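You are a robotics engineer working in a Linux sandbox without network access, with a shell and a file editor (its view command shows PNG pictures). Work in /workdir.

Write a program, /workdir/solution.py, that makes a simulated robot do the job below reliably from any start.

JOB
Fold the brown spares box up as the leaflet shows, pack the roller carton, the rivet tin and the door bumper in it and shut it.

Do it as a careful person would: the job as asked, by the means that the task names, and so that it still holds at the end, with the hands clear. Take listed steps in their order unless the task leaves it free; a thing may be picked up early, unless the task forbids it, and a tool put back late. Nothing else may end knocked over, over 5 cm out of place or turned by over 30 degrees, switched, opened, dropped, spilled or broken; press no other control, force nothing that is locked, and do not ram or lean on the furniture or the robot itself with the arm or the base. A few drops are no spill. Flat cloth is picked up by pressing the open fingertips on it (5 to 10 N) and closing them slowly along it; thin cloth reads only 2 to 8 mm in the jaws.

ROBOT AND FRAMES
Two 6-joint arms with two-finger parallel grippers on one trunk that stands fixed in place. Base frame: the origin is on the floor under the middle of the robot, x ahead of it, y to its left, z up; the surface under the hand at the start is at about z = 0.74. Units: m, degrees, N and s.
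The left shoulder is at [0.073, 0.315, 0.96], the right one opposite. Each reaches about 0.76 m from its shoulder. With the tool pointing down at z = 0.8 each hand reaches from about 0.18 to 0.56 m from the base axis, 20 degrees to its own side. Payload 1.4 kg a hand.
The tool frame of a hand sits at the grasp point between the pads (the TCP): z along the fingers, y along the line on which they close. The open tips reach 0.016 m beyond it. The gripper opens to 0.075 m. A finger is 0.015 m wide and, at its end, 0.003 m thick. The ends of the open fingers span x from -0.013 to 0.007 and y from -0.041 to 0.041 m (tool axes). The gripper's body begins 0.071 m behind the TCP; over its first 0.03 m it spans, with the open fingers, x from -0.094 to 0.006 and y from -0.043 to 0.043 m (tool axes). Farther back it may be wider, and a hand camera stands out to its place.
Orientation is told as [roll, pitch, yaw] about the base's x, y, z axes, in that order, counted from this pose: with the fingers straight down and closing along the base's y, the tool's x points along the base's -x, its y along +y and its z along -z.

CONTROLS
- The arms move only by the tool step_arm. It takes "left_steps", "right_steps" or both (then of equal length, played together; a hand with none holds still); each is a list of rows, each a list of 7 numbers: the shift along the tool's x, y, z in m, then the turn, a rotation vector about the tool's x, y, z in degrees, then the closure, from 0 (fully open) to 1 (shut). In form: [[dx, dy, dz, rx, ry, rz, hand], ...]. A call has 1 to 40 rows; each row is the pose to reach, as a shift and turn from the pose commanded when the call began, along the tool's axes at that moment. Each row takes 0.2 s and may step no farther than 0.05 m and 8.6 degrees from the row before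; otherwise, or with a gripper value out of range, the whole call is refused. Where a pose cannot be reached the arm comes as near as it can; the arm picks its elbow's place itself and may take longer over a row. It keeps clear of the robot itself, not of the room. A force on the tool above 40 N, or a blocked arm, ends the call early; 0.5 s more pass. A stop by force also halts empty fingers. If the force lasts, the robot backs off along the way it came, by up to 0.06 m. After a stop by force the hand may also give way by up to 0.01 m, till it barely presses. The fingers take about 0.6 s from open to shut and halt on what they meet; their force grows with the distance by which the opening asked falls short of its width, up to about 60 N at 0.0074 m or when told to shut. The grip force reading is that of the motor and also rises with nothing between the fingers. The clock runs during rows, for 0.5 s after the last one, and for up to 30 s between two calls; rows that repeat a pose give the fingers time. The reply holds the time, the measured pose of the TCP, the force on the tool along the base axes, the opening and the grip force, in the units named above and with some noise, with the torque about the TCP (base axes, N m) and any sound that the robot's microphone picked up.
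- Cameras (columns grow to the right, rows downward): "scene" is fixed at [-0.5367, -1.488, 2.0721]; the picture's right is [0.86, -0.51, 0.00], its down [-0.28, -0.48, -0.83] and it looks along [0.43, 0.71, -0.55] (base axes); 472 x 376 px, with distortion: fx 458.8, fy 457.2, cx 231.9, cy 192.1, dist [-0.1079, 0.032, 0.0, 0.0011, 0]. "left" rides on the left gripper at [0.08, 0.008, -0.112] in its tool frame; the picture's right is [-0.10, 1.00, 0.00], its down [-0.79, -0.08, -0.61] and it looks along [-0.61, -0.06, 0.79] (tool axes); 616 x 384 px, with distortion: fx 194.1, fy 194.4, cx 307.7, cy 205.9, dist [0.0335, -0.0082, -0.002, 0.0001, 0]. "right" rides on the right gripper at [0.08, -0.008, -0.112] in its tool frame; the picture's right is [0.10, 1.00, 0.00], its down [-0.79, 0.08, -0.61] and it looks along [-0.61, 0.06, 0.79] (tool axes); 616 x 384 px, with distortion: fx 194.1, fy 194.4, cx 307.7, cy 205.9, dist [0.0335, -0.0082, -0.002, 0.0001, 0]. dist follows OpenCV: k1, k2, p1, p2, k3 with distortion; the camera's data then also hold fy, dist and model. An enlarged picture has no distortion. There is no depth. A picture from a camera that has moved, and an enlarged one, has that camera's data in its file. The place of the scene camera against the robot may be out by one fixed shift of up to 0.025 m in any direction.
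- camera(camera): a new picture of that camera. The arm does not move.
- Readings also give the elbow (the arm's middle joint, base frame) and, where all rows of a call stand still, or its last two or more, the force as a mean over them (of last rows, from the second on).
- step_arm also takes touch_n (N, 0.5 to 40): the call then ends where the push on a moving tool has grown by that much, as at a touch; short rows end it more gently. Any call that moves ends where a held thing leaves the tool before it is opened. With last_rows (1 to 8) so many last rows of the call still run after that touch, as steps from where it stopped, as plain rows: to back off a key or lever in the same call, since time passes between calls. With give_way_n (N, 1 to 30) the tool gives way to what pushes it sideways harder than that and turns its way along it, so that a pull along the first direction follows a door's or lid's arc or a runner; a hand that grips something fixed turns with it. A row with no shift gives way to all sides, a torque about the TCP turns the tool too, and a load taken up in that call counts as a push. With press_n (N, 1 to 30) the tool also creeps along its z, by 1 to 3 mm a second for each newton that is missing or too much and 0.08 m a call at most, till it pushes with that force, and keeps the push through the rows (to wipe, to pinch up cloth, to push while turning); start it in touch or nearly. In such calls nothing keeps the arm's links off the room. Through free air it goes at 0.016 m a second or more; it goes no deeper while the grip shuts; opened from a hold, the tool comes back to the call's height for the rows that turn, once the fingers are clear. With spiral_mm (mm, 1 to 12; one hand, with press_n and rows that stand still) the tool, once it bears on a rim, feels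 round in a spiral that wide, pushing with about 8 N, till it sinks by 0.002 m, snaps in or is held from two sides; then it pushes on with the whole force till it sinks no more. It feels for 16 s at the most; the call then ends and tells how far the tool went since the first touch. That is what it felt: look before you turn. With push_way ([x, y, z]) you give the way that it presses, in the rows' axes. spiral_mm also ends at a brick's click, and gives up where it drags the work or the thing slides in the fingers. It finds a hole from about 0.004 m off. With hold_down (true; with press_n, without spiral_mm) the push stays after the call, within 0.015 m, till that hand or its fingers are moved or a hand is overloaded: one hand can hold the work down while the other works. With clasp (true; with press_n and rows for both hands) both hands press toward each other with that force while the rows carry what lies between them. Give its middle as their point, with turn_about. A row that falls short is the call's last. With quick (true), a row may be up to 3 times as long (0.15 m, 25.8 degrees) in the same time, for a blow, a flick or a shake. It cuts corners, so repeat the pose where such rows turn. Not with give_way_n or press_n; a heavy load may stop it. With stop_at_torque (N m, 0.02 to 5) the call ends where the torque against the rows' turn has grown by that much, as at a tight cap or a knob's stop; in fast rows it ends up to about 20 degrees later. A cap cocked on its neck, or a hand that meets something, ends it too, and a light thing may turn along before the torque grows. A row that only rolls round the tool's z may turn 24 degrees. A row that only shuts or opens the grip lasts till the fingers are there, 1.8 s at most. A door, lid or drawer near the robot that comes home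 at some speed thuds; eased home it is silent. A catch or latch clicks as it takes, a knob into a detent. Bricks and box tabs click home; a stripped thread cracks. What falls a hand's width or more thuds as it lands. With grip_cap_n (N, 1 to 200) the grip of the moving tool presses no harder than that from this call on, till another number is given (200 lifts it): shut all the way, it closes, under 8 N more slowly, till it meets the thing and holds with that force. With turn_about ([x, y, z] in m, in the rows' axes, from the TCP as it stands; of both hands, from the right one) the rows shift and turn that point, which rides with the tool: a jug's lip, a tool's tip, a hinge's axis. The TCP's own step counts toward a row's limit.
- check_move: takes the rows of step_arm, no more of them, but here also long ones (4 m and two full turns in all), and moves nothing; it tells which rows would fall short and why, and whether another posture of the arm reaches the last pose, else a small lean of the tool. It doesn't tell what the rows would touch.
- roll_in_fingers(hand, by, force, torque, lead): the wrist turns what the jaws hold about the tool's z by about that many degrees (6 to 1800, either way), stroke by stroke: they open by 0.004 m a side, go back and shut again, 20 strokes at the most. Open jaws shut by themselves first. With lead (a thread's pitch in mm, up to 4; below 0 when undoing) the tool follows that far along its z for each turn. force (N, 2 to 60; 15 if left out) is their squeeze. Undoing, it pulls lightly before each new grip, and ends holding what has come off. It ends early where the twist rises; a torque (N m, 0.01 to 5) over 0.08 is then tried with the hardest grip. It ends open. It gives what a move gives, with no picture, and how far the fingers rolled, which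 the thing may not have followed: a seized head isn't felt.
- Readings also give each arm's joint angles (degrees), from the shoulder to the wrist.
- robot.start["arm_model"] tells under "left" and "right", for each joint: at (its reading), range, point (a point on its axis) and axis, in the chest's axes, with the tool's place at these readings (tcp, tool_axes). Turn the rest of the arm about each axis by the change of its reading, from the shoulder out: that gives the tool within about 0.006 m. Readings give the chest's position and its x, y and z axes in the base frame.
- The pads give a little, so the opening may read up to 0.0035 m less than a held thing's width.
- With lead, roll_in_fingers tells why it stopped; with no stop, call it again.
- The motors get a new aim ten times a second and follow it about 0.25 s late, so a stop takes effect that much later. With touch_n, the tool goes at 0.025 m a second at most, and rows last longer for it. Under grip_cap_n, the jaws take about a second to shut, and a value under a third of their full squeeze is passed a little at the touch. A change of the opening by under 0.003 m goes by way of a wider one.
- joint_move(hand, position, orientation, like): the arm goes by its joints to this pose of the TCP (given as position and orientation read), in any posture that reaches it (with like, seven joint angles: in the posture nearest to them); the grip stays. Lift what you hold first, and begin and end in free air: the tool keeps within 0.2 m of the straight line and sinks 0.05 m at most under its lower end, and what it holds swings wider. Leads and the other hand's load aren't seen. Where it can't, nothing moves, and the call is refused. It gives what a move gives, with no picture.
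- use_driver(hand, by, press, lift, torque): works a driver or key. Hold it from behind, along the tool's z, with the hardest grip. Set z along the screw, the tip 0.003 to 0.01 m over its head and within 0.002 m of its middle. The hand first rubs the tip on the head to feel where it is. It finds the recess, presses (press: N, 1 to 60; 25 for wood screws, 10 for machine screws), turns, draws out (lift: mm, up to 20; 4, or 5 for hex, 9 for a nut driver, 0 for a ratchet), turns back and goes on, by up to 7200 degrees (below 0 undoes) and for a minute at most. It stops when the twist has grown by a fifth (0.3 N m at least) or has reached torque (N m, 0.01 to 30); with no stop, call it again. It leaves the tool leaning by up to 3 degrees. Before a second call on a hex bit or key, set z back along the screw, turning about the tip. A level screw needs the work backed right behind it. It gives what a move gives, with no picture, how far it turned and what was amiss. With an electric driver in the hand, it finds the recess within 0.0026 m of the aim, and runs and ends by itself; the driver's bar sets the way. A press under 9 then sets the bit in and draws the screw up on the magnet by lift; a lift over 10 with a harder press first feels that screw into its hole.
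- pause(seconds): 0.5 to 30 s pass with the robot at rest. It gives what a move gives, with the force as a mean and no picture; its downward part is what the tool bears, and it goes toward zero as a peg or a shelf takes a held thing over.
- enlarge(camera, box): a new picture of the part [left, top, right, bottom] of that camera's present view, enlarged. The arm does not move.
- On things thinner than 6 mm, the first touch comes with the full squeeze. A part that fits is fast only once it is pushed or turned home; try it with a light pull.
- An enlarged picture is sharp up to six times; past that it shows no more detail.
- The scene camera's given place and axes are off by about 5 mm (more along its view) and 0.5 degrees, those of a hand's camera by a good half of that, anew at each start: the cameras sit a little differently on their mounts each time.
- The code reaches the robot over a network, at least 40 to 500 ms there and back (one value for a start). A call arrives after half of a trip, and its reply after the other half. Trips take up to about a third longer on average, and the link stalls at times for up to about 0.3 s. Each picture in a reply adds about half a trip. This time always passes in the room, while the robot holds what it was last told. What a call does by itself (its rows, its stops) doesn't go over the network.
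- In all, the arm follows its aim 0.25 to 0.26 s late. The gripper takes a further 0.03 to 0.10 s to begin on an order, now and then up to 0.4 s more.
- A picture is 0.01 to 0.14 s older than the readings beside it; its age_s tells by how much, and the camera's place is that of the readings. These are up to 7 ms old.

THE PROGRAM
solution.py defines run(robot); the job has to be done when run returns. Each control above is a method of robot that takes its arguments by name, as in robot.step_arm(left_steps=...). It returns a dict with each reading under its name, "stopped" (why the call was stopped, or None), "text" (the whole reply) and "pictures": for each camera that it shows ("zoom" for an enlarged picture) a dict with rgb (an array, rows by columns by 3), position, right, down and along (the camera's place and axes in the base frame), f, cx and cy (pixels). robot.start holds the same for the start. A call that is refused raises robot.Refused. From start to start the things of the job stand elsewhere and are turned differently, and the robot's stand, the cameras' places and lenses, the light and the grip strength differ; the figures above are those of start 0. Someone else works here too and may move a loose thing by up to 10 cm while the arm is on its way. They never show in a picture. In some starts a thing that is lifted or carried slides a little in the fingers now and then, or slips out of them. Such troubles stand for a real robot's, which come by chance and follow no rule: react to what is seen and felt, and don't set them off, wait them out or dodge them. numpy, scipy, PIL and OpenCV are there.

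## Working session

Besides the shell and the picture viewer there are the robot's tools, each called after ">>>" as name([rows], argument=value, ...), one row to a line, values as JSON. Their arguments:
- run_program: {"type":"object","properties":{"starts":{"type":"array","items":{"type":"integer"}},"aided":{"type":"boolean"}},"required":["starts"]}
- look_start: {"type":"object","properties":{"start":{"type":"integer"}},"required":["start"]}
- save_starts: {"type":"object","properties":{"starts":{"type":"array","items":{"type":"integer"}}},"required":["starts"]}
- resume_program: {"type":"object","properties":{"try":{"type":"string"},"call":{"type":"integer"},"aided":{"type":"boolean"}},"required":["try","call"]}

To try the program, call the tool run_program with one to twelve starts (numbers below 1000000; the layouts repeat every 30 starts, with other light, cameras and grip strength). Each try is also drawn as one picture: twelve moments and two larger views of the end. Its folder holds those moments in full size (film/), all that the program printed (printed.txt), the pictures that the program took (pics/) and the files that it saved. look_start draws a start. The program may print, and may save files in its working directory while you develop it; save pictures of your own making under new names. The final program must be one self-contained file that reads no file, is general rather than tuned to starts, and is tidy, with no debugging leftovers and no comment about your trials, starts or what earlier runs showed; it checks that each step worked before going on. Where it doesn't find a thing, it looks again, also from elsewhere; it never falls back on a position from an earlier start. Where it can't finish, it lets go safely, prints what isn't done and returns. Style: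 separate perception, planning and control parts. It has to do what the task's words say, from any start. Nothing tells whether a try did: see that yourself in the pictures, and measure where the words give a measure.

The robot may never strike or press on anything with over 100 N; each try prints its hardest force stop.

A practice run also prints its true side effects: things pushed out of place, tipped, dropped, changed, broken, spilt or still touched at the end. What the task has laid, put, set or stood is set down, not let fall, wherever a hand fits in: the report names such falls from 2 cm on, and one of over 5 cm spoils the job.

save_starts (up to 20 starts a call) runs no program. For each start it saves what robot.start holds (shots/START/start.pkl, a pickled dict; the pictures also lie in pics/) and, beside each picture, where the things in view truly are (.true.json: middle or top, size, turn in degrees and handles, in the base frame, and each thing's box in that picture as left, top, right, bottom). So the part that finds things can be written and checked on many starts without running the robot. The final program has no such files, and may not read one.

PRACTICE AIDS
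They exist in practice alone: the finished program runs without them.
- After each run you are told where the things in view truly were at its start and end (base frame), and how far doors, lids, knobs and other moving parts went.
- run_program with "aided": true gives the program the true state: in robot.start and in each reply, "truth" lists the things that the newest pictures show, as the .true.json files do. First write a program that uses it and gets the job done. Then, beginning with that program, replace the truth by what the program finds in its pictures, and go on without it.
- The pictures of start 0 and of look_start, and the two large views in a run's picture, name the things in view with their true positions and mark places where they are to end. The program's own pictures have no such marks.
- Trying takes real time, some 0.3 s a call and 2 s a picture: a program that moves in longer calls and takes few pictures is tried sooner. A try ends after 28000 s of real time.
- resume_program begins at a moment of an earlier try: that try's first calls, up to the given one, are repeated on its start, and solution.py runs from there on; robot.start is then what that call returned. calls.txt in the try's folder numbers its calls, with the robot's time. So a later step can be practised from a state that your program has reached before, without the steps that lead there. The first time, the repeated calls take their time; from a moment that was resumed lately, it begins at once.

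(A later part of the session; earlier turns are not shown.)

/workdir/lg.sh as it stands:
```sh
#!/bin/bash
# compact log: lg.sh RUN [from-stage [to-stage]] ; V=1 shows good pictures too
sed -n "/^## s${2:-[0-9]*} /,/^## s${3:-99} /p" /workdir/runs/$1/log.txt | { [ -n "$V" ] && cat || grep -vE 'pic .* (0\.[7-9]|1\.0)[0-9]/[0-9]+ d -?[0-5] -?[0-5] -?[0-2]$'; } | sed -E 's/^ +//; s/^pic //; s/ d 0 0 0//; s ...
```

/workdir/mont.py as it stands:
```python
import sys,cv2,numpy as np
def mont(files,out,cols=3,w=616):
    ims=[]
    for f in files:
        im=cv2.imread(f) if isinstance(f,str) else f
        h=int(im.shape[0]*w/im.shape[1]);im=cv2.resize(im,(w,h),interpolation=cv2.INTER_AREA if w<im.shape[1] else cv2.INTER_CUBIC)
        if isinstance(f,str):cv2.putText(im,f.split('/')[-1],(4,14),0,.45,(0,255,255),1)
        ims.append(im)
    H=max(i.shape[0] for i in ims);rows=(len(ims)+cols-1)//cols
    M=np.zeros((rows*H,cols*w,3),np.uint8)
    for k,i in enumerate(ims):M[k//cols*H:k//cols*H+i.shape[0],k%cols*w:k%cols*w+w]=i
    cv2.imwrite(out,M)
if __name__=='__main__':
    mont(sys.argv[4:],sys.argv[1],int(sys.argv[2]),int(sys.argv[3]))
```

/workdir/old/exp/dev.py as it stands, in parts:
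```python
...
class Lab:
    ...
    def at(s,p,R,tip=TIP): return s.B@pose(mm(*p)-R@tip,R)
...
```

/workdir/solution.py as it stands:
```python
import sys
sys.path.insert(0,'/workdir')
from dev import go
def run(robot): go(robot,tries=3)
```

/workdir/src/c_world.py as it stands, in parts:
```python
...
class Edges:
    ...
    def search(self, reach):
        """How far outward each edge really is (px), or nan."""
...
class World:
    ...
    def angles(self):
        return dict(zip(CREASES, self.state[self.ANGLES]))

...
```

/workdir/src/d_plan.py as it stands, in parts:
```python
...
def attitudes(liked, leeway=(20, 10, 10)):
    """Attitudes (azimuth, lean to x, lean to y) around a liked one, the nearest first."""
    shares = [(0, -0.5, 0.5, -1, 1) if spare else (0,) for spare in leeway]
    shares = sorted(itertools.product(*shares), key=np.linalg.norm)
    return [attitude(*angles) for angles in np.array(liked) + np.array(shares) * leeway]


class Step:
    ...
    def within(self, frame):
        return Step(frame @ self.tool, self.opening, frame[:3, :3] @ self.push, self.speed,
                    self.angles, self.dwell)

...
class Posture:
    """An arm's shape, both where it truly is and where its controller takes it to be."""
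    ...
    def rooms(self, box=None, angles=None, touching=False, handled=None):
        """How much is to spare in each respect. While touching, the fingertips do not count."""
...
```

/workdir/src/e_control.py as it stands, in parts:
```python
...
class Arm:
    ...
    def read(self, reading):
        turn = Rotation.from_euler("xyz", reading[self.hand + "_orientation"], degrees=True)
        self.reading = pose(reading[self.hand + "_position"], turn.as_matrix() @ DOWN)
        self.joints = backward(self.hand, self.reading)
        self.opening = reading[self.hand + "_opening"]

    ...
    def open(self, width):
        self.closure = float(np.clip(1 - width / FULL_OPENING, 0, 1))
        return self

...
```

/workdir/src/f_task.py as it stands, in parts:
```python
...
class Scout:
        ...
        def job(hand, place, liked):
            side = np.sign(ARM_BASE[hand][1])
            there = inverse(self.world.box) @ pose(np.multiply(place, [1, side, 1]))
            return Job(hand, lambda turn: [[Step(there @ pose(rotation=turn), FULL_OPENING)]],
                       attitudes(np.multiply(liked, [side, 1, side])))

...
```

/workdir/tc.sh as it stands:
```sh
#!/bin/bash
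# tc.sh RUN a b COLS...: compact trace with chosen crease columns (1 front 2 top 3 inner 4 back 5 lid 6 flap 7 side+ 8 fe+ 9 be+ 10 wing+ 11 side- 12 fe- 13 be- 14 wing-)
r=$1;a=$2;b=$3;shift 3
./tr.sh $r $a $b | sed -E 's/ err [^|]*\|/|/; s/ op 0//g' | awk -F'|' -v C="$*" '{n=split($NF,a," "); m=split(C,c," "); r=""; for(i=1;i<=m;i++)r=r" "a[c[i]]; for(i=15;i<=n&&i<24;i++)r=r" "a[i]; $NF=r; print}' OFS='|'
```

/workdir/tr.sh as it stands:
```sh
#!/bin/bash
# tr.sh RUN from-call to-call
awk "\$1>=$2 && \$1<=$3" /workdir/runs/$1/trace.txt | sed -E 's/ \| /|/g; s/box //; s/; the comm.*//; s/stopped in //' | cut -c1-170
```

```bash
cd /workdir && grep -n "JOINT_STIFFNESS =\|JOINT_FRICTION =\|GEAR_GIVE =" src/*.py && cat > t_pinch2.py <<'E'
import glob,re,sys,numpy as np
from scipy.spatial.transform import Rotation as R
out=[]
for d in sorted(sum([glob.glob(f'runs/{r}_*') for r in sys.argv[2:]],[])):
    L=open(d+'/log.txt').read();T=[l for l in open(d+'/trace.txt')];X=open(d+'/texts.txt').read()
    for m in re.finditer(r'# lifting the edge of the (\S+) (\d+)',L):
        if m[1]!=sys.argv[1]:continue
        col={'inner':2,'flap':5,'side+':6,'wing+':9,'side-':10,'wing-':13}[m[1]]
        rows=[l for l in T if int(l.split()[0])>int(m[2])]
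        k=next(i for i,l in enumerate(rows) if re.match(r'\d+ [lr] \S+ \S+ (2[6-9]|3\d) op (6[5-9]|7\d) ln \S+ \| box',l))
        rows=rows[k:k+4];ang=[int(l.split('|')[-1].split()[col]) for l in rows]
        flip=int(d.split('start')[1])%30==18
        h=['left','right'][(' r ' in rows[0])^flip]
        def get(l,key):return np.array(eval(re.search(rf'--- {l.split()[0]} .*?{h}_{key}: (.*?)\n',X,re.S)[1]))
        o=[R.from_euler('xyz',get(l,'orientation'),degrees=True) for l in rows[:3]]
        dv=(o[1]*o[0].inv()).as_rotvec(degrees=True)
        bx=[np.array(l.split('box')[1].split()[:2],int) for l in rows]
        i=int(m[1] in('inner','flap'))
        out.append((dv[1-i],f"{d[5:8]} {d[14:]:>2} x{bx[0][0]} rot {dv[1-i]:5.1f} tq {get(rows[1],'ft_torque')[1-i]:5.2f} dz {(get(rows[1],'position')-get(rows[0],'position'))[2]*1000:.0f} box {(bx[1]-bx[0])[i]:2d} op {get(rows[1],'opening')*1000:.1f} g {get(rows[1],'grip_force'):.0f} -> op {get(rows[2],'opening')*1000:.0f} a{ang[2]}"))
for o in sorted(out):print(o[1])
E
python t_pinch2.py side+ 073 075 079
```

```text
src/b_arm.py:9:JOINT_FRICTION = np.array([0.22, 0.8, 0.4, 0.35, 0.45, 0.35])  # how far a joint trails its aim
src/b_arm.py:10:JOINT_STIFFNESS = np.radians([80, 80, 80, 10, 10, 10])  # N m a degree
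src/b_arm.py:11:GEAR_GIVE = 0.08  # of a joint's strain; the readings do not show it
079 70 x355 rot  -0.4 tq  0.39 dz -32 box  1 op 58.7 g 9 -> op 49 a32
075 10 x355 rot  -0.4 tq  0.62 dz -32 box  1 op 67.7 g 9 -> op 61 a28
073  8 x369 rot  -0.3 tq  0.28 dz -32 box  3 op 63.2 g 9 -> op 53 a25
075 29 x353 rot  -0.3 tq  0.51 dz -31 box  3 op 65.3 g 12 -> op 50 a8
075 26 x348 rot  -0.3 tq  0.54 dz -31 box  2 op 65.6 g 10 -> op 49 a8
073  1 x365 rot  -0.3 tq  0.52 dz -35 box  2 op 66.8 g 16 -> op 64 a28
079 70 x357 rot  -0.3 tq  0.42 dz -33 box  3 op 65.1 g 14 -> op 34 a8
079 78 x368 rot  -0.2 tq  0.51 dz -34 box  2 op 67.3 g 15 -> op 28 a0
079 77 x351 rot  -0.2 tq  0.22 dz -31 box  3 op 65.8 g 9 -> op 63 a28
073 15 x365 rot  -0.2 tq  0.51 dz -32 box  1 op 65.1 g 14 -> op 61 a27
075 20 x375 rot  -0.2 tq  0.49 dz -32 box  2 op 67.0 g 15 -> op 53 a10
079 62 x376 rot  -0.1 tq  0.38 dz -33 box  1 op 63.7 g 9 -> op 61 a27
075 15 x365 rot  -0.1 tq  0.51 dz -33 box  2 op 66.2 g 16 -> op 63 a27
073  4 x368 rot  -0.1 tq  0.43 dz -30 box  1 op 66.9 g 14 -> op 64 a28
079 80 x375 rot  -0.0 tq  0.45 dz -36 box  2 op 67.7 g 9 -> op 48 a8
079 68 x367 rot  -0.0 tq  0.47 dz -30 box  3 op 64.0 g 14 -> op 52 a25
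079 65 x373 rot  -0.0 tq  0.03 dz 0 box  0 op 75.0 g 0 -> op 75 a0
079 64 x369 rot   0.0 tq  0.40 dz -33 box  2 op 65.1 g 12 -> op 53 a26
075 17 x352 rot   0.0 tq  0.35 dz -33 box  3 op 66.4 g 8 -> op 57 a28
075 21 x375 rot   0.1 tq  0.12 dz -35 box  0 op 64.8 g 10 -> op 62 a27
079 89 x353 rot   0.1 tq  0.44 dz -32 box  1 op 66.8 g 16 -> op 39 a1
079 89 x358 rot   0.1 tq  0.58 dz -32 box  2 op 67.9 g 10 -> op 27 a0
079 89 x357 rot   0.1 tq  0.48 dz -32 box  2 op 67.9 g 16 -> op 35 a0
073 12 x358 rot   0.1 tq  0.36 dz -34 box  2 op 65.0 g 11 -> op 62 a27
079 66 x367 rot   0.2 tq  0.57 dz -35 box  2 op 65.6 g 14 -> op 55 a25
079 78 x371 rot   0.2 tq  0.46 dz -34 box  2 op 65.3 g 16 -> op 47 a8
073 18 x367 rot   0.2 tq  0.48 dz -34 box  2 op 66.3 g 16 -> op 57 a27
079 89 x360 rot   0.2 tq  0.50 dz -31 box  1 op 66.8 g 14 -> op 31 a0
075 28 x345 rot   0.2 tq  0.60 dz -36 box  3 op 66.0 g 11 -> op 59 a27
079 89 x354 rot   0.2 tq  0.64 dz -30 box  1 op 66.8 g 15 -> op 28 a0
073  6 x367 rot   0.3 tq  0.63 dz -35 box  1 op 64.9 g 10 -> op 62 a27
075  2 x381 rot   0.3 tq  0.35 dz -34 box  1 op 65.0 g 9 -> op 56 a27
073 13 x362 rot   0.3 tq  0.33 dz -35 box  1 op 65.2 g 9 -> op 57 a26
075 16 x377 rot   0.3 tq  0.52 dz -36 box  1 op 66.5 g 15 -> op 64 a28
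073 11 x364 rot   0.3 tq  0.35 dz -34 box  2 op 65.0 g 14 -> op 62 a27
073  3 x366 rot   0.3 tq  0.60 dz -33 box  2 op 64.4 g 16 -> op 62 a27
079 73 x364 rot   0.3 tq  0.50 dz -35 box  2 op 65.0 g 15 -> op 54 a25
079 89 x359 rot   0.3 tq  0.50 dz -32 box  2 op 68.3 g 10 -> op 30 a0
079 67 x378 rot   0.3 tq  0.60 dz -36 box  2 op 67.9 g 9 -> op 57 a27
075  6 x365 rot   0.4 tq  0.34 dz -35 box  2 op 64.7 g 14 -> op 62 a27
073  7 x373 rot   0.5 tq  0.47 dz -37 box  1 op 67.8 g 15 -> op 65 a29
075 22 x383 rot   0.9 tq  0.72 dz -36 box  2 op 67.1 g 15 -> op 58 a26
```

```bash
cd /workdir && for c in side- inner flap; do echo == $c; python t_pinch2.py $c 075 079 | cut -d' ' -f1-30 | sed 's/  */ /g; s/ dz -[0-9]*//; s/ g [0-9]*//' | paste - -; done
```

```text
== side-
075 17 x374 rot -1.4 tq -1.14 box 0 op 64.7 -> op 61 a29	079 65 x390 rot -1.2 tq -0.70 box 0 op 65.3 -> op 61 a30
075 21 x390 rot -1.1 tq -0.70 box -1 op 64.8 -> op 62 a30	079 64 x388 rot -1.1 tq -0.64 box -1 op 65.5 -> op 57 a29
079 77 x374 rot -1.0 tq -1.21 box 0 op 65.0 -> op 63 a29	075 22 x399 rot -1.0 tq -0.81 box -1 op 66.8 -> op 64 a30
079 78 x387 rot -0.8 tq -0.72 box 0 op 64.7 -> op 63 a30	079 62 x394 rot -0.8 tq -0.70 box -1 op 64.1 -> op 62 a29
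079 67 x394 rot -0.8 tq -0.76 box 0 op 63.8 -> op 61 a29	079 80 x393 rot -0.6 tq -0.72 box -1 op 63.2 -> op 53 a28
075 20 x393 rot -0.6 tq -0.78 box -1 op 65.3 -> op 56 a29	075 2 x396 rot -0.6 tq -0.71 box 0 op 65.5 -> op 57 a29
079 68 x390 rot -0.2 tq -0.50 box -1 op 63.6 -> op 37 a5	079 68 x390 rot -0.1 tq -0.56 box 0 op 74.6 -> op 74 a0
079 70 x384 rot 0.0 tq -0.47 box -3 op 61.7 -> op 52 a26	079 68 x388 rot 0.1 tq -0.39 box -1 op 62.8 -> op 49 a30
075 29 x377 rot 0.1 tq -0.03 box 0 op 74.9 -> op 75 a0	079 73 x388 rot 0.2 tq -0.41 box -2 op 64.3 -> op 59 a28
075 29 x377 rot 0.2 tq 0.02 box 0 op 74.9 -> op 75 a0	075 15 x387 rot 0.2 tq -0.52 box -3 op 64.0 -> op 61 a29
075 10 x385 rot 0.2 tq -0.43 box -3 op 63.4 -> op 61 a28	075 29 x377 rot 0.3 tq 0.01 box 0 op 74.9 -> op 75 a0
075 29 x377 rot 0.3 tq 0.21 box 0 op 74.9 -> op 75 a0	075 29 x377 rot 0.4 tq 0.06 box 0 op 74.9 -> op 75 a0
075 26 x373 rot 0.4 tq -0.54 box -2 op 63.9 -> op 62 a28	075 16 x397 rot 0.5 tq -0.60 box -3 op 61.7 -> op 59 a28
079 66 x387 rot 0.6 tq -0.45 box -3 op 64.9 -> op 53 a27	075 28 x374 rot 0.6 tq -0.43 box -3 op 64.3 -> op 62 a28
075 6 x388 rot 0.9 tq -0.37 box -2 op 63.4 -> op 61 a28	
== inner
079 78 x375 rot -0.5 tq 0.16 box 3 op 59.4 -> op 52 a30	075 26 x348 rot 0.2 tq -0.26 box 4 op 57.8 -> op 51 a28
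075 28 x345 rot 0.3 tq -0.21 box 3 op 59.7 -> op 53 a26	079 65 x373 rot 0.4 tq -0.39 box 4 op 59.5 -> op 53 a27
079 89 x354 rot 0.4 tq -0.38 box 4 op 57.4 -> op 52 a24	075 15 x365 rot 0.4 tq -0.42 box 4 op 59.6 -> op 53 a28
079 66 x367 rot 0.4 tq -0.24 box 4 op 58.1 -> op 53 a25	079 67 x378 rot 0.4 tq -0.23 box 3 op 60.1 -> op 53 a25
075 16 x377 rot 0.4 tq -0.44 box 5 op 58.3 -> op 51 a38	075 22 x383 rot 0.5 tq -0.25 box 3 op 58.2 -> op 52 a28
075 17 x352 rot 0.5 tq -0.30 box 3 op 58.8 -> op 52 a28	079 62 x376 rot 0.5 tq -0.21 box 3 op 59.8 -> op 53 a26
075 16 x377 rot 0.5 tq -0.18 box 3 op 59.5 -> op 52 a6	075 29 x353 rot 0.6 tq -0.22 box 3 op 57.8 -> op 52 a24
075 2 x381 rot 0.6 tq -0.20 box 3 op 59.5 -> op 53 a24	075 6 x365 rot 0.6 tq -0.23 box 4 op 60.3 -> op 52 a28
079 80 x375 rot 0.6 tq -0.28 box 3 op 59.6 -> op 53 a25	079 64 x369 rot 0.7 tq -0.21 box 3 op 59.3 -> op 53 a24
079 77 x352 rot 0.8 tq -0.13 box 3 op 60.3 -> op 53 a29	075 21 x375 rot 0.8 tq -0.47 box 3 op 58.6 -> op 52 a28
079 73 x364 rot 0.8 tq -0.29 box 4 op 58.7 -> op 52 a29	079 70 x356 rot 0.8 tq -0.36 box 3 op 60.1 -> op 53 a22
079 68 x380 rot 0.9 tq -0.09 box 3 op 59.6 -> op 53 a20	075 20 x375 rot 0.9 tq -0.33 box 3 op 58.3 -> op 52 a22
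075 10 x355 rot 0.9 tq -0.15 box 4 op 59.1 -> op 52 a28	
== flap
079 64 x376 rot -1.2 tq 0.34 box -4 op 57.5 -> op 47 a34	079 62 x379 rot -1.0 tq 0.13 box -4 op 56.2 -> op 53 a36
075 26 x350 rot -1.0 tq 0.12 box -5 op 56.9 -> op 48 a31	079 77 x360 rot -1.0 tq 0.28 box -4 op 56.7 -> op 53 a38
075 17 x366 rot -1.0 tq 0.26 box -4 op 57.7 -> op 42 a29	075 2 x388 rot -0.9 tq 0.27 box -4 op 58.0 -> op 48 a31
075 21 x386 rot -0.9 tq 0.16 box -4 op 56.4 -> op 53 a33	075 20 x385 rot -0.9 tq 0.25 box -3 op 57.2 -> op 47 a31
079 70 x354 rot -0.9 tq 0.36 box -4 op 57.1 -> op 45 a34	079 68 x373 rot -0.8 tq 0.24 box -5 op 57.2 -> op 48 a35
079 80 x376 rot -0.8 tq 0.22 box -3 op 56.9 -> op 42 a31	079 67 x375 rot -0.7 tq 0.11 box -3 op 57.3 -> op 46 a34
079 66 x376 rot -0.7 tq 0.40 box -5 op 57.5 -> op 46 a34	079 65 x374 rot -0.7 tq 0.27 box -5 op 55.4 -> op 46 a33
075 28 x347 rot -0.7 tq 0.20 box -4 op 56.8 -> op 42 a28	079 73 x373 rot -0.7 tq 0.15 box -4 op 57.0 -> op 46 a34
075 6 x382 rot -0.5 tq 0.16 box -5 op 56.1 -> op 54 a32	075 15 x378 rot -0.4 tq 0.20 box -5 op 55.9 -> op 45 a30
075 10 x359 rot -0.3 tq 0.21 box -3 op 57.8 -> op 52 a33	075 22 x391 rot -0.2 tq 0.20 box -4 op 56.4 -> op 47 a30
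079 78 x374 rot 1.2 tq -0.33 box -4 op 56.8 -> op 52 a36	
```

```bash
cd /workdir && cat > t_why.py <<'E'
"""why a job has no room: t_why.py RUN VIEW"""
from dev import *
def why(w,job):
    for v in job.variants:
        move=job.move_for(v);worst={}
        for i,s in enumerate(sum(move,[])):
            for k,r in Posture.at(w,job.hand,s.within(w.box)).rooms(w.box,s.angles,True).items():
                if r<worst.get(k,(1,))[0]:worst[k]=(r,i)
        print(v if np.ndim(v)<2 else '',{k:(round(r*1000),i) for k,(r,i) in worst.items() if r<.02})
if __name__=='__main__':
    w=pickle.load(open(f'runs/{sys.argv[1]}/views/{sys.argv[2]}.pkl','rb'))[-1]
    print(w.box[:3,3]*1000,{k:round(v) for k,v in w.angles.items()})
    why(w,Job('right',partial(steer_flap,(91,13,-5),(43,2,3),w.angles),list(itertools.product((12,35),(38,32,45)))))
    why(w,Job('left',partial(hold,(30,0),13),attitudes((0,-5,28))[:2]))
E
python t_why.py 079_start78 280; sed -n 1,137p src/b_arm.py
```

```text
[371.7  71.5 740. ] {'front': 90, 'top': 76, 'inner': 100, 'back': 0, 'lid': 0, 'flap': 11, 'side+': 87, 'front ear+': 84, 'back ear+': 85, 'wing+': 0, 'side-': 87, 'front ear-': 84, 'back ear-': 85, 'wing-': 0}
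(12, 38) {'table': (19, 2), 'box': (17, 5), 'room': (-24, 2)}
(12, 32) {'room': (-32, 2)}
(12, 45) {'table': (18, 2), 'box': (14, 20), 'room': (-15, 2)}
(35, 38) {'table': (19, 2), 'box': (17, 5), 'room': (-23, 2)}
(35, 32) {'room': (-31, 2)}
(35, 45) {'table': (18, 2), 'box': (14, 20), 'room': (-13, 2)}
 {'box': (10, 3)}
 {'box': (13, 3)}
from a_geometry import *  # build: drop
from scipy.spatial.distance import cdist

# ======================================================================================
# Model of the arms
# ======================================================================================

JOINT_LIMITS = np.array([[-148, 148], [-88, 118], [2, 175], [-88, 88], [-88, 88], [-118, 118.0]])
JOINT_FRICTION = np.array([0.22, 0.8, 0.4, 0.35, 0.45, 0.35])  # how far a joint trails its aim
JOINT_STIFFNESS = np.radians([80, 80, 80, 10, 10, 10])  # N m a degree
GEAR_GIVE = 0.08  # of a joint's strain; the readings do not show it
JOINT_AXES = (Z, Y, Y, Y, Z, X)
LINKS = mm((0, 0, 0), (20, 0, 0), (0, 0, 264), (245, 0, 60), (74, 0, 0), (0, 0, 0))
FLANGE = pose(mm(166.3, 0, -44), rot(Y * 90))
ARM_BASE = {"left": mm(60, 300, 960), "right": mm(60, -300, 960)}
FULL_OPENING = 75 * MM
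TIP = mm(0, 0, 16)


def link_frames(hand, joints):
    frame, frames = pose(ARM_BASE[hand]), []
    for link, axis, angle in zip(LINKS, JOINT_AXES, joints - [0, 0, 90, 0, 0, 0]):
        frame = frame @ pose(link, rot(axis * angle))
        frames.append(frame)
    return frames


def forward(hand, joints):
    return link_frames(hand, joints)[-1] @ FLANGE


def backward(hand, tool):
    """Joint angles for a tool pose. Beyond the arm's reach the elbow leaves its limits."""
    wrist = tool @ inverse(FLANGE)
    x, y, z = wrist[:3, 3] - ARM_BASE[hand]
    swing = np.degrees(np.arctan2(y, x))
    rest = rot(-Z * swing) @ wrist[:3, :3]
    yaw = np.degrees(np.arcsin(np.clip(rest[1, 0], -1, 1)))
    pitch = wrap(np.degrees(np.arctan2(-rest[2, 0], rest[0, 0])) - 90) + 90
    rest = rot(-Z * yaw) @ rot(-Y * pitch) @ rest
    roll = np.degrees(np.arctan2(rest[2, 1], rest[1, 1]))
    out = np.hypot(x, y) - LINKS[1, 0] - LINKS[4, 0] * cos(pitch)
    up = z + LINKS[4, 0] * sin(pitch)
    upper, fore = LINKS[2, 2], np.linalg.norm(LINKS[3])
    stretch = (out ** 2 + up ** 2 - upper ** 2 - fore ** 2) / (2 * upper * fore)
    bend = np.degrees(np.arccos(np.clip(stretch, -1, 1))) - 500 * max(stretch - 0.97, 0)
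    lift = np.degrees(np.arctan2(out, up) - np.arctan2(fore * sin(bend), upper + fore * cos(bend)))
    elbow = bend + np.degrees(np.arctan2(LINKS[3, 2], LINKS[3, 0]))
    return np.array([swing, lift, elbow, pitch - lift - elbow + 90, yaw, roll])


def joint_margin(joints):
    return min((joints - JOINT_LIMITS[:, 0]).min(), (JOINT_LIMITS[:, 1] - joints).min())


def spare_travel(joints):
    """Roughly how far the hand is from the end of a joint's range or of the arm's reach."""
    bend = joints[2] - np.degrees(np.arctan2(LINKS[3, 2], LINKS[3, 0]))
    stretch = np.sign(bend) * 0.516 * (1 - cos(bend / 2))
    return min(joint_margin(joints) * 2.5 * MM, stretch - 5 * MM)


def tip_jacobian(hand, joints):
    """Shift of the fingertips (rows: per joint, m a radian)."""
    frames = link_frames(hand, joints)
    tip = apply(frames[-1] @ FLANGE, TIP)
    axes = [frame[:3, :3] @ axis for frame, axis in zip(frames, JOINT_AXES)]
    return np.cross(axes, [tip - frame[:3, 3] for frame in frames])


def gravity_torque(hand, joints):
    frames = link_frames(hand, joints)
    places = np.array([frame[:3, 3] for frame in frames])
    axes = np.array([frame[:3, :3] @ axis for frame, axis in zip(frames, JOINT_AXES)])
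    masses = np.array([0, 1.47, 0.98, 0.47, 0.4, 0.7])
    centres = np.array([places[0], places[1:3].mean(0), places[2:4].mean(0), places[4], places[4],
                        apply(frames[5], mm(76, 0, 0))])
    levers = np.array([masses[j:] @ (centres[j:] - places[j]) for j in range(6)])
    return 9.81 * (levers[:, 0] * axes[:, 1] - levers[:, 1] * axes[:, 0])


# What an arm's readings leave out: joint zeros, sag (degrees per N m), the place (mm) and
# lean of its base, and the place of the fingertips (mm). Likely values and their spreads.
ERROR_MEAN = np.r_[np.zeros(6), 0.03, 0.11, 0.37, 0, 0, 0, 0, -0.8, -1, 0, -0.5]
ERROR_SPREAD = np.r_[1.2, 1.2, 1.5, 2.5, 2.5, 3.0, 0.03, 0.06, 0.12, 5, 5, 3, 0.3, 0.3, 1, 1, 1]


def true_pose(hand, joints, errors):
    bent = joints + errors[:6]
    bent[1:] += errors[[6, 7, 8, 8, 8]] * gravity_torque(hand, joints)[1:]
    base = pose(errors[9:12] * MM) @ about(ARM_BASE[hand], np.append(errors[12:14], 0))
    return base @ forward(hand, bent) @ pose(errors[14:17] * MM)


# The shape of an arm, as balls (x, y, z, radius)

def _finger_balls():
    """One finger: its pad lies in the plane y = 0 and it thickens towards +y."""
    levels = [(14, -5, 3), (10, -9, 4), (5, -14, 4.5), (0, -19, 5), (-6, -24, 6.5), (-13, -30, 8.5),
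              (-21, -37, 12), (-30, -46, 15), (-41, -60, 20), (-57, -92, 27)]
    return np.array([mm(x, thick / 2, z, thick / 2) for z, end, thick in levels
                     for x in np.linspace(6.5 - thick / 2, end + thick / 2, 3 if z > 7 else 5)])


FINGER_BALLS = _finger_balls()
BODY_BALLS = mm(*[(x, y, -78, 12) for x in np.linspace(-4, -84, 5) for y in np.linspace(-35, 35, 5)],
                *[(-44, 0, z, 31) for z in range(-105, -190, -20)],
                (-88, -46, -72, 12), (-88, 46, -78, 12), (-78, 0, -95, 16))
CAMERA_BALLS = mm(*[(x, 0, -124, 10) for x in range(0, 80, 15)], (88, 0, -122, 24))
FOREARM_BALLS = mm((0, 0, 0, 50), *[(x, 0, z, 38) for x in range(45, 246, 25) for z in (60, x / 4)])
WRIST_BALLS = mm((40, 0, 0, 36), (74, 0, 35, 34), (74, 0, 67, 34))
PLATFORM = mm((-300, -440, 820), (160, 440, 860))


def carried(frame, balls):
    return np.column_stack([apply(frame, balls[:, :3]), balls[:, 3]])


def hand_balls(tool, opening, camera=True):
    finger = FINGER_BALLS + [0, opening / 2, 0, 0]
    parts = [finger, finger * [1, -1, 1, 1], BODY_BALLS] + [CAMERA_BALLS] * camera
    return carried(tool, np.vstack(parts))


def arm_balls(hand, joints):
    """The forearm and the wrist with its motor."""
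    frames = link_frames(hand, joints)
    return np.vstack([carried(frames[2], FOREARM_BALLS), carried(frames[3], WRIST_BALLS)])


def gap_between(a, b):
    return (cdist(a[:, :3], b[:, :3]) - a[:, 3:] - b[:, 3]).min()


def gaps_to_block(balls, block):
    beyond = np.maximum(block[0] - balls[:, :3], balls[:, :3] - block[1])
    return np.linalg.norm(np.maximum(beyond, 0), axis=1) + np.minimum(beyond.max(1), 0) - balls[:, 3]
```

```bash
cd /workdir && grep -n "class Room" -A62 src/*.py | cut -d- -f3- | cut -c1-150
```

```text
src/c_things.py:4:class Room:
    """The bounds of the blue table and the place of the leaflet that leans back on it."""

    LEAFLET_LEAN = 20
    CELL = 5 * MM

    def __init__(self, world, views):
        votes, feet = 0, []
        for view in views:
            chart = Chart(view, world.camera(view), (0.1, -0.9), (0.8, 1.6), self.CELL)
            colour = table_colour(chart.rgb[40:90, 100:240][chart.seen[40:90, 100:240]])
            light, tint = chart.rgb.mean(-1) / colour.mean(), warmth(chart.rgb) - warmth(colour)
            table = chart.seen & (np.abs(tint) < 0.035) & (light > 0.55)
            paper = chart.seen & (tint > 0.06) & (brownness(chart.rgb) < 0.4) & (light > 0.9)
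            ends = table[:-6] & table[1:-5] & table[2:-4] & paper[4:-2] & paper[5:-1] & paper[6:]
            votes += np.where(table, 1, -1) * (chart.seen & ((light > 0.55) | (tint > 0.12)))
            feet.append(chart.places[3:-3][ends])
        under_box = (np.abs(apply(inverse(world.box), chart.places) + 65 * MM * Y) < mm(150, 270, 9)).all(-1)
        votes, xs, ys = np.sign(votes) * ~under_box, chart.places[:, 0, 0], chart.places[0, :, 1]
        self.right, self.left = self._run(ys, (votes + under_box > 0)[xs > 0.3].sum(0) > 12)
        votes = votes[:, (ys > self.right) & (ys < self.left)]
        self.near, self.far = self._run(xs, ((votes > 0).sum(1) > 20) & ((votes.sum(1) > 0) | (xs > 0.3)))
        feet = np.vstack(feet)
        feet = feet[(feet[:, 0] > self.near + 0.25) & (feet[:, 0] < self.far - 0.06)]
        feet = feet[(feet[:, 1] > self.right + 0.04) & (feet[:, 1] < self.left - 0.04)]
        self.foot, self.span = self.far, (self.right, self.left)
        if len(feet) > 20:
            self.foot = np.percentile(feet[:, 0], 20)
            self.span = np.percentile(feet[np.abs(feet[:, 0] - self.foot) < 0.025, 1], [0.5, 99.5])

    @staticmethod
    def _run(places, covered):
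        """The ends of the longest stretch of covered places."""
        if not covered.any():
            raise Trouble("the table is not in sight")
        stretch = np.cumsum(~covered)
        longest = places[covered & (stretch == np.bincount(stretch[covered]).argmax())]
        return longest[0], longest[-1]

    def on_table(self, place, margin):
        return (self.near + margin < place[0] < self.far - margin
                and self.right + margin < place[1] < self.left - margin)

    def gaps(self, balls):
        """To the leaflet, the wall and whatever may stand on the neighbouring tables."""
        x, y, height = balls[:, 0], balls[:, 1], balls[:, 2] - TABLE_Z
        leaflet = np.max([(self.foot - x) * cos(self.LEAFLET_LEAN) + height * sin(self.LEAFLET_LEAN),
                          self.span[0] - y, y - self.span[1]], 0)
        neighbours = np.maximum(np.minimum(self.left - y, y - self.right) + 0.05, height - 0.13)
        return np.min([leaflet, neighbours, self.far - x], 0) - balls[:, 3]


class Thing:
    """Something to pack. Its frame lies under its middle, with x along its longer side."""

    def __init__(self, name, size, slot, coloured, is_round=False):
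        self.name, self.size, self.slot = name, mm(*size), mm(*slot, 0) + Z * BOARD
        self.coloured, self.is_round = coloured, is_round
        self.rests = [self.size] if is_round else [self.size, self.size[[0, 2, 1]]]
        self.frame, self.packed = None, False

    def corners(self, frame, size):
        """The corners of its coloured part; of a tin that is the lid."""
```

```bash
cd /workdir && ls runs/079_start78/film | tail -3 && python mont.py pics/m.png 2 616 $(ls runs/079_start78/pics/*.png | tail -4)
```

```text
09_479s.png
10_692s.png
11_781s.png
```

View /workdir/pics/m.png

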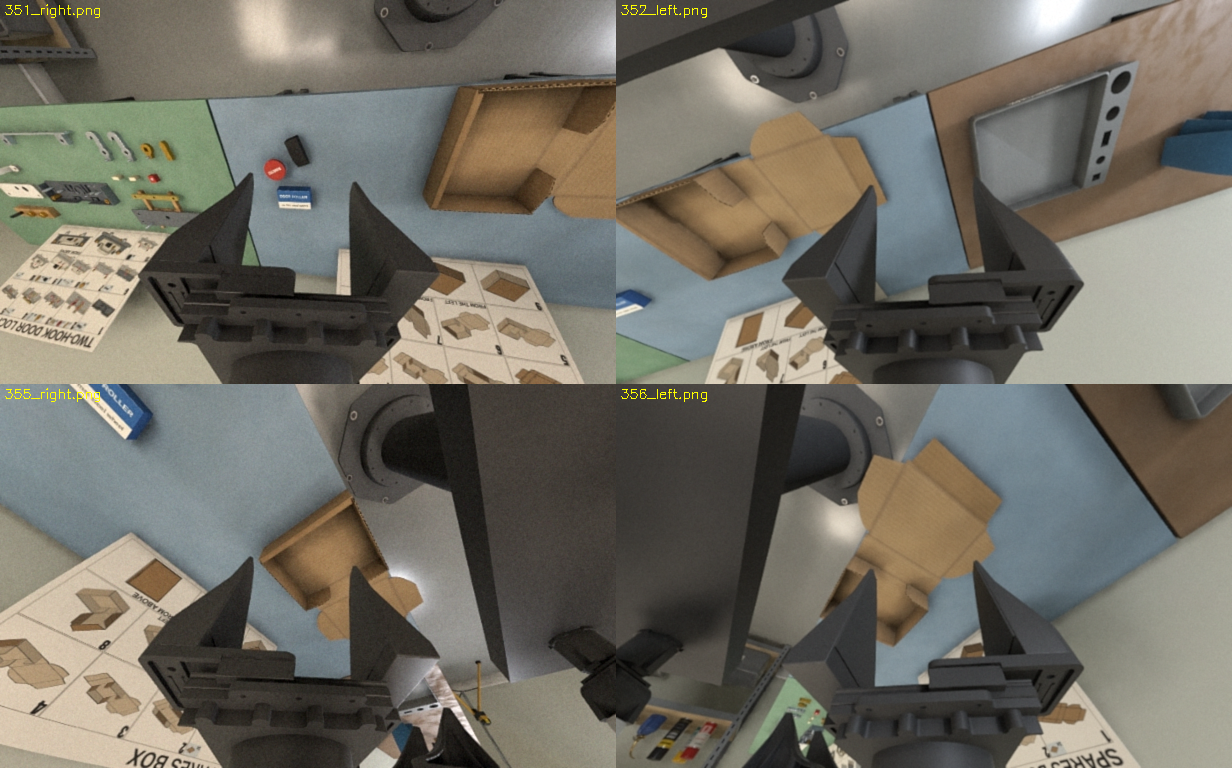

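```bash
cd /workdir && cat dry.py && grep -h "^room" runs/07[2359]_*/log.txt | sort -k5,5n | awk '{print $5"/"$6}' | tr '\n' ' '
```

```text
"""kinematic dry run with ideal perception: python dry.py starts..."""
from dev import *
import json,collections
RIGHT=[-463,-515,-660,-460,-560,-560,-510,-560,-660,-560,-460,-660,-615,-560,-565,-460,-612,-660,-560,-610,-560,-560,-505,-660,-512,-660,-612,-562,-665,-555]
SPAN=[238,248,157,178,326,230,247,217,300,322,292,230,228,233,227,202,212,222,227,299,265,225,230,353,222,230,234,263,267,233]
NEAR=[2,2,2,1,2,2,1,2,2,2,0,2,0,1,0,1,1,1,2,0,2,2,2,0,2,2,0,0,0,0]
class Mock:
    class Refused(Exception):pass
    def __init__(s,n):
        s.start=pickle.load(open(f'/workdir/shots/{n}/start.pkl','rb'));s.r=dict(s.start,text='click',stopped=None);s.n=s.rows=s.pics=0;s.what='start';s.worst={};s.count=collections.Counter()
        s.T={h:Arm(h,None,s.start).reading for h in HANDS};s.op={h:.075 for h in HANDS};s.min=0;s.handled=None
        T={}
        for c in ['scene','right','left']:
            for t in json.load(open(f'/workdir/shots/{n}/pics/000_{c}.true.json'))['things']: T[t['name']]=t
        s.B,_=true_state(list(T.values()));s.things={k:pose([*t['centre'][:2],.74],rot(Z*t['yaw'])) for k,t in T.items() if 'yaw' in t and 'centre' in t}
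        if n==18:F=np.diag([1,-1,1,1.]);s.B=pose([s.B[0,3],-s.B[1,3],.74],rot(Z*23));s.things={k:F@t@F for k,t in s.things.items()}
        elif s.B[0,0]<0:s.B=s.B@pose(rotation=rot(Z*180))
    def mark(s,what):s.before=s.what;s.what=what;s.count[what]+=1
    def step_arm(s,**k):
        s.n+=1;base=dict(s.T);hs=[h for h in HANDS if h+'_steps' in k];w=s.rig.world
        for i in range(len(k[hs[0]+'_steps'])):
            s.rows+=1
            for h in hs:
                r=k[h+'_steps'][i];s.T[h]=base[h]@pose(r[:3],rot(r[3:6]));s.op[h]=(1-r[6])*.075
            if i%2:continue
            b={h:told_balls(h,backward(h,s.T[h])) for h in HANDS}
            for key,v in[('arms',gap_between(*b.values()))]+[('plat '+h[0],gaps_to_block(b[h],PLATFORM).min()+.005) for h in hs]+[('joint '+h[0],spare_travel(backward(h,s.T[h]))+.012) for h in hs]:
                if v<s.worst.get((s.what,key),.015):s.worst[s.what,key]=v;'-w' in sys.argv and print(s.n,i,key,round(v*1000),[ints(apply(inverse(w.box)@s.T[h],TIP)*1000) for h in HANDS])
        for h in hs:
            s.r[h+'_position']=s.T[h][:3,3];s.r[h+'_orientation']=Rotation.from_matrix(s.T[h][:3,:3]@DOWN).as_euler('xyz',degrees=True);s.r[h+'_opening']=max(s.op[h],s.min,.05*s.what.startswith('lifting'))
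        return dict(s.r)
    def joint_move(s,**k):return dict(s.r)
    def camera(s,**k):s.pics+=1;return s.start
def dry(n):
    m=Mock(n);w=World(things_to_pack());rig=m.rig=Rig(m,w);rng=np.random.default_rng(n)
    def fit_blank(world,views):
        world.place_box(m.B)
        for h in HANDS:world.state[world.ERRORS[h]]+=rng.normal(0,.8,17)*ERROR_SPREAD
        return True
    def room(world,views):
        r=Room.__new__(Room);r.near=.175+.05*NEAR[n];r.foot=r.near+.36+rng.uniform(-.01,.01);r.far=r.foot+.12;r.right=RIGHT[n]*MM;r.left=r.right+.94;r.span=r.right+SPAN[n]*MM+np.array([0,.44])
        if n==18:r.right,r.left,r.span=-r.left,-r.right,-r.span[::-1]
        return r
    def note(s,views,things):
        for t in things:t.frame=m.things[t.name]
        return []
    carry_=Packer.__dict__.get('_carry0',Packer._carry);Packer._carry0=carry_
    def carry2(s,hand,thing,move):
        g=inverse(thing.frame)@w.box@move[1][-1].tool;m.things[thing.name]=w.box@move[3][-1].tool@inverse(g);m.min=thing.size[1]
        if '-v' in sys.argv:print('  ',hand,thing.name,ints(thing.frame[:2,3]*1000),'->',ints(m.things[thing.name][:2,3]*1000),'tilt',np.degrees(np.arccos(-g[2,2])).round())
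        carry_(s,hand,thing,move);m.min=0
    Packer._carry=carry2;Scout._note_things=note
    f_task.fit_blank=fit_blank;f_task.Room=room;Arm.lag=np.zeros(3);f_task.colour_cast=lambda *a:1;Scout._lid_is_to_the_left=lambda s:False;f_task.fit_box=lambda *a,**k:True;f_task.find_mount=lambda v,t:(t,1);World.observe=lambda *a:1
    slide_=Rig.__dict__.get('slide0',Rig.slide);Rig.slide0=slide_
    def slide2(s,a,b):slide_(s,a,b);w.place_box(pose([*rng.normal(0,.003,2),0])@b);m.what=m.before
    Rig.slide=slide2
    t0=time.time()
    try:
        for name,f in stages(rig)[:int(os.environ.get('N',99))]:
            t=time.time();f()
            if '-v' in sys.argv:print(m.what,'room',round(w.chosen[1]*1000),'cpu',round(time.time()-t),'t',m.rows//5)
        rig.stand_by()
    except Trouble as t:print('  STOPPED',name,t)
    print(n,'cpu',round(time.time()-t0),'s',m.rows//5,'calls',m.n,'pics',m.pics,{k[-16:]:v for k,v in m.count.items() if v>2},{k[0][-10:]+':'+k[1]:round(v*1000) for k,v in m.worst.items()},flush=True)
if __name__=='__main__':
    for a in sys.argv[1:]:
        if a[0]!='-':dry(int(a))
-665/275 -660/280 -660/280 -655/290 -655/285 -655/290 -655/290 -655/285 -655/290 -645/300 -645/300 -630/330 -625/320 -615/340 -615/325 -610/330 -570/380 -570/375 -570/375 -565/385 -565/380 -560/385 -560/385 -555/390 -555/395 -555/390 -555/390 -550/395 -545/405 -545/405 -530/510 -525/425 -515/425 -510/445 -510/435 -510/440 -505/440 -465/490 -460/485 -460/485 -460/485 -455/485 -455/485 -385/560 -385/540 -385/560 
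```

```bash
cd /workdir && for f in runs/07[359]_*/log.txt; do awk -v F=$f '/^# /{w=$2" "$4" "$5} /^   pic/{split($4,a,"/"); if(a[1]<0.6 && (w~/packing|moving/)) print F,w,$0}' $f; done | sed 's/runs.//; s/.log.txt//' | head -30; echo; ./lg.sh 079_start68 4 5; echo; ./lg.sh 079_start78 3 4; ./tc.sh 079_start78 116 126 7
```

```text
073_start11 moving roller carton    pic 53 l 0.00/0 d 1 1 1
073_start11 moving door bumper    pic 62 r 0.00/0 d 0 -1 0
073_start12 moving door bumper    pic 76 l 0.00/0 d 1 -1 1
073_start4 packing rivet tin    pic 325 l 0.00/0 d 0 1 0
073_start4 packing rivet tin    pic 330 l 0.56/88 d 0 1 0
073_start4 packing door bumper    pic 332 l 0.00/0 d 0 0 0
073_start6 moving door bumper    pic 44 r 0.00/0 d 0 0 0
073_start6 moving door bumper    pic 57 l 0.00/0 d 1 0 1
073_start7 packing roller carton    pic 398 l 0.00/0 d 0 -1 1
073_start8 packing rivet tin    pic 404 l 0.00/0 d 0 1 0
073_start8 packing door bumper    pic 414 l 0.56/94 d 2 0 -1
075_start10 packing rivet tin    pic 390 l 0.00/0 d -1 0 0
075_start10 packing door bumper    pic 401 l 0.59/68 d 2 -1 0
075_start16 moving door bumper    pic 63 l 0.00/0 d 1 -1 0
075_start17 moving roller carton    pic 48 l 0.00/0 d 0 0 0
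075_start17 moving door bumper    pic 57 r 0.00/0 d 0 0 0
075_start17 moving door bumper    pic 69 l 0.00/0 d 0 0 0
075_start17 packing roller carton    pic 375 l 0.00/0 d 0 -1 0
075_start17 packing rivet tin    pic 381 l 0.00/0 d -1 2 0
075_start17 packing door bumper    pic 387 l 0.00/0 d 0 1 0
075_start17 packing door bumper    pic 391 l 0.52/69 d 0 -1 0
075_start2 moving rivet tin    pic 54 l 0.00/0 d 0 -2 0
075_start2 moving door bumper    pic 57 r 0.00/0 d 0 0 0
075_start2 moving door bumper    pic 59 r 0.00/0 d 0 0 0
075_start20 moving door bumper    pic 67 l 0.00/0 d 2 -1 1
075_start20 packing door bumper    pic 361 l 0.00/0 d 0 0 0
075_start21 moving door bumper    pic 67 l 0.00/0 d 1 -1 0
075_start21 packing door bumper    pic 383 l 0.00/0 d 0 0 0
075_start22 moving rivet tin    pic 44 l 0.00/0 d 0 1 0
075_start22 packing roller carton    pic 347 l 0.00/0 d 0 -2 1

## s4 call 124;# folding side- 124 t280;# lifting edge of side- 124 t280;# sliding box 124 t280;box 390 -31 -3 err 2 0 -0.2 ;!! lifting edge of side-: a move was cut short (left hand out of reach, approached as far as arm can: row 13 (row 13: arm would meet robot's body; short by 0.003 m and 1.0 degrees));box 390 -31 -3 err 0 0 -0.0 side-=-0/0;carton 506 232 err 2 -4 -1;tin 594 167 ov 0.86 sh 0.86 err -1 -5 0;bumper 401 250 ov 0.89 sh 0.95 err 0 -4 -2;# lifting edge of side- 150 t327;box 388 -30 -3 err 1 0 -0.1 side-=6/6;# lifting edge of side- 158 t353;box 389 -30 -4 err 0 0 0.0 side-=9/9;box 390 -29 -4 err 1 1 0.0 side-=77/79
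s5 call 184;

## s3 call 101;# folding side+ 101 t230;# lifting edge of side+ 101 t230;# sliding box 101 t230;box 368 -20 1 err 0 0 0.0 ;box 371 -20 1 err 3 2 0.2 side+=-1/0;# lifting edge of side+ 120 t263;!! lifting edge of side+: a move was cut short (stopped in row 10 (left hand): arm was blocked (hand on something outside); commanded pose is now measured one);box 372 -20 1 err 0 0 0.1 side+=8/8;carton 483 412 err 2 0 -1;tin 410 445 ov 0.88 sh 0.88 err -1 -1 0;bumper 373 393 ov 0.77 sh 0.89 err -3 -3 -4;box 371 -21 -0 err 3 2 0.4 side+=79/80
s4 call 152;
116 r 114 -29 3 op 67 ln -5|370 -20 1| 0
117 r 94 -30 10 op 28 ln -7|372 -20 1| 0
118 r 111 -31 55 op 75 ln -6|371 -20 1| 0
121 r 118 -28 32 op 75 ln -8|371 -20 1| 0
123 r 114 -28 3 op 65 ln -8|373 -20 0| 0
124 r 122 -25 21 op 47 ln -9|372 -21 1| 8 row 10 (left hand): the arm was blocked (hand
125 372 -21 1| 8
126 372 -21 1| 8
```

```bash
cd /workdir && grep -n "def observe" -B2 -A62 src/c_world.py | cut -c1-150; grep -n "doubt" src/*.py
```

```text
160-    # ---- what the cameras show
161-
162:    def observe(self, view, guess=None):
163-        """Fit the state to a picture. Gives the share of the expected edges that it shows, if any are."""
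164-        self.forget_slack(view.hand, view.joints)
165-        prior, firmness = self.state.copy(), np.linalg.inv(self.covariance)
166-        twists = self._camera_twists(view)
167-        reach = agreeing = None
168-        for turn in range(8):
169-            camera = self.camera(view)
170-            edges = Edges(view, camera, self.box, self.angles, self.arms_in(view))
171-            if len(edges.points) < 15:
172-                break
173-            slopes = self._slopes(edges, camera, twists)
174-            if reach is None:
175-                reach = np.clip(3 * np.sqrt((slopes @ self.covariance * slopes).sum(1).max()), 6, 24)
176-            if guess is not None and turn < 2:
177-                moved = apply(guess @ inverse(self.box), edges.points)
178-                offsets = ((view.project(moved) - edges.pixels) * edges.normal).sum(1)
179-                weights = np.full(len(offsets), 0.05)
180-            else:
181-                offsets = edges.search(reach)
182-                agreeing = (np.abs(offsets) < 1).mean()
183-                weights = np.nan_to_num(1 / (1 + (offsets / max(reach / 5, 0.6)) ** 2))
184-                reach = max(3, round(reach * 0.6))
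185-            information = firmness + slopes.T * weights @ slopes
186-            pull = slopes.T @ np.nan_to_num(weights * offsets) + firmness @ (prior - self.state)
187-            self.state += np.linalg.solve(information, pull)
188-        self.last = edges, (offsets if agreeing is not None else [])  # build: drop
189-        if agreeing is None or agreeing < 0.4:
190-            self.state = prior
191-        else:
192-            self.covariance = np.linalg.inv(information)
193-        return agreeing
194-
195-    def arms_in(self, view):
196-        """The parts of the arms that may hide something from this camera."""
197-        parts = []
198-        for hand, (joints, opening) in view.arms.items():
199-            other = hand != view.hand
200-            parts += [hand_balls(self.tool(hand, joints), opening, camera=other)]
201-            parts += [arm_balls(hand, joints)] * other
202-        return np.vstack(parts)
203-
204-    def _camera_twists(self, view):
205-        """Shift and turn (radians) of the camera for each unit of the state."""
206-        twists, camera = np.zeros((len(self.state), 6)), self.camera(view)
207-        for index in range(self.ERRORS[view.hand].start, self.SLACK[view.hand].stop):
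208-            self.state[index] += 0.01
209-            moved = self.camera(view)
210-            self.state[index] -= 0.01
211-            twists[index] = *(moved - camera)[:3, 3], *np.radians(rotvec(moved @ inverse(camera)))
212-        return twists / 0.01
213-
214-    def _slopes(self, edges, camera, twists):
215-        """Pixels that each edge point moves outward for each unit of the state."""
216-        gradient, box = edges.gradient(), self.box
217-
218-        def moments(point):
219-            return np.cross(edges.points - point, gradient)
220-
221-        slopes = -np.hstack([gradient, moments(camera[:3, 3])]) @ twists.T
222-        slopes[:, self.BOX] = np.hstack([gradient * MM, np.radians(moments(box[:3, 3]))])
223-        frames = fold(self.angles)
224-        for k, crease in enumerate(CREASES):
src/c_world.py:110:    def doubt(self, crease):
```

```bash
cd /workdir && for f in runs/07[359]_*/log.txt; do awk -v F=$f '/^# /{w=$2" "$4" "$5} /^   pic/{split($4,a,"/"); if(a[1]<0.6 && a[2]>0 && (w~/packing|moving/)) print F,w,$2,$4}' $f; done | sed 's/runs.//; s/.log.txt//' | head -30; sed -n 96,160p src/c_world.py; grep -n "def fit_box" -A40 src/c_world.py
```

```text
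073_start4 packing rivet tin 330 0.56/88
073_start8 packing door bumper 414 0.56/94
075_start10 packing door bumper 401 0.59/68
075_start17 packing door bumper 391 0.52/69
075_start22 packing door bumper 361 0.55/58
075_start26 packing roller carton 366 0.21/29
075_start26 packing door bumper 383 0.54/70
075_start28 packing rivet tin 400 0.58/89
075_start28 packing door bumper 402 0.52/69
075_start28 packing door bumper 406 0.49/67
075_start6 packing roller carton 338 0.00/27
075_start6 packing rivet tin 344 0.57/67
075_start6 packing door bumper 355 0.44/70
079_start65 packing roller carton 300 0.33/30
079_start65 packing rivet tin 331 0.59/75
079_start65 packing door bumper 333 0.42/107
079_start66 packing roller carton 301 0.00/23
079_start67 packing roller carton 289 0.49/37
079_start68 packing door bumper 343 0.57/83
079_start70 packing roller carton 301 0.57/132
079_start73 packing rivet tin 306 0.27/22
079_start73 packing rivet tin 318 0.59/175
079_start73 packing rivet tin 322 0.58/132
079_start73 packing rivet tin 324 0.50/133
079_start77 packing roller carton 310 0.53/17
079_start89 moving door bumper 55 0.10/166
079_start89 moving door bumper 58 0.17/177
079_start89 moving door bumper 63 0.22/50
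        self.mount, self.cast, self.seen_from = {}, dict.fromkeys(HANDS, 1), {}
        self.room = None

    # ---- reading the state

    @property
    def box(self):
        x, y, z, roll, pitch, yaw = self.state[self.BOX]
        return pose(mm(x, y, z) + Z * TABLE_Z, rot([roll, pitch, 0]) @ rot(Z * yaw))

    @property
    def angles(self):
        return dict(zip(CREASES, self.state[self.ANGLES]))

    def doubt(self, crease):
        return np.sqrt(np.diag(self.covariance)[self.ANGLES][CREASES.index(crease)])

    def tool(self, hand, joints):
        return true_pose(hand, joints + self.state[self.SLACK[hand]], self.state[self.ERRORS[hand]])

    def camera(self, view):
        return self.tool(view.hand, view.joints) @ self.mount[view.hand]

    def canvas(self, view):
        return Canvas(view, self.camera(view), self.arms_in(view))

    def joints_for(self, hand, tool):
        joints = backward(hand, tool)
        for _ in range(3):
            joints = backward(hand, tool @ inverse(self.tool(hand, joints)) @ forward(hand, joints))
        return joints

    def others(self, thing=None):
        return [other for other in self.things if other is not thing and other.frame is not None]

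    def ground(self, place):
        """The height of what lies flat at this place: the table, or board on it."""
        local = apply(inverse(self.box), place)[None, :2]
        covered = any(inside_outline(PANELS[name].outline, local)[0]
                      for name, frame in fold(self.angles).items() if not raised(name, frame))
        return TABLE_Z + BOARD * covered

    # ---- what the hands have done

    def place_box(self, frame):
        self.state[self.BOX] = *(frame[:2, 3] / MM), 0, 0, 0, heading(frame[:, 0])

    def loosen_box(self, shift, turn):
        self.covariance[self.BOX, self.BOX] += np.diag([shift / MM, shift / MM, 0, 0, 0, turn]) ** 2

    def expect(self, crease, angle, spread):
        index = self.ANGLES.start + CREASES.index(crease)
        self.covariance[index] = self.covariance[:, index] = 0
        self.state[index], self.covariance[index, index] = angle, spread ** 2

    def forget_slack(self, hand, joints):
        moved = np.abs(joints - self.seen_from.get(hand, joints)).max()
        kept, part = 0.9 * np.exp(-moved / 15), self.SLACK[hand]
        self.state[part] *= kept
        self.covariance[part] *= kept
        self.covariance[:, part] *= kept
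        self.covariance[part, part] += np.diag(self.SLACK_SPREAD ** 2) * (1 - kept ** 2)
        self.seen_from[hand] = joints

    # ---- what the cameras show
357:def fit_box(world, views, creases, spread=0.0):
358-    """Find the box near where it was, and the angles of these creases. Tells whether that worked."""
359-    matches = [BoxMatch(world.canvas(view)) for view in views]
360-    before = world.state.copy(), world.covariance.copy()
361-    if spread:
362-        search_pose(world, matches, spread)
363-    search_angles(world, matches, creases)
364-    search_pose(world, matches, 0.0)
365-    search_angles(world, matches, creases)
366-    world.loosen_box(5 * MM, 2)
367-    if max([world.observe(view) or 0 for view in views], default=0) > 0.55:
368-        return True
369-    world.state, world.covariance = before
370-    return False
```

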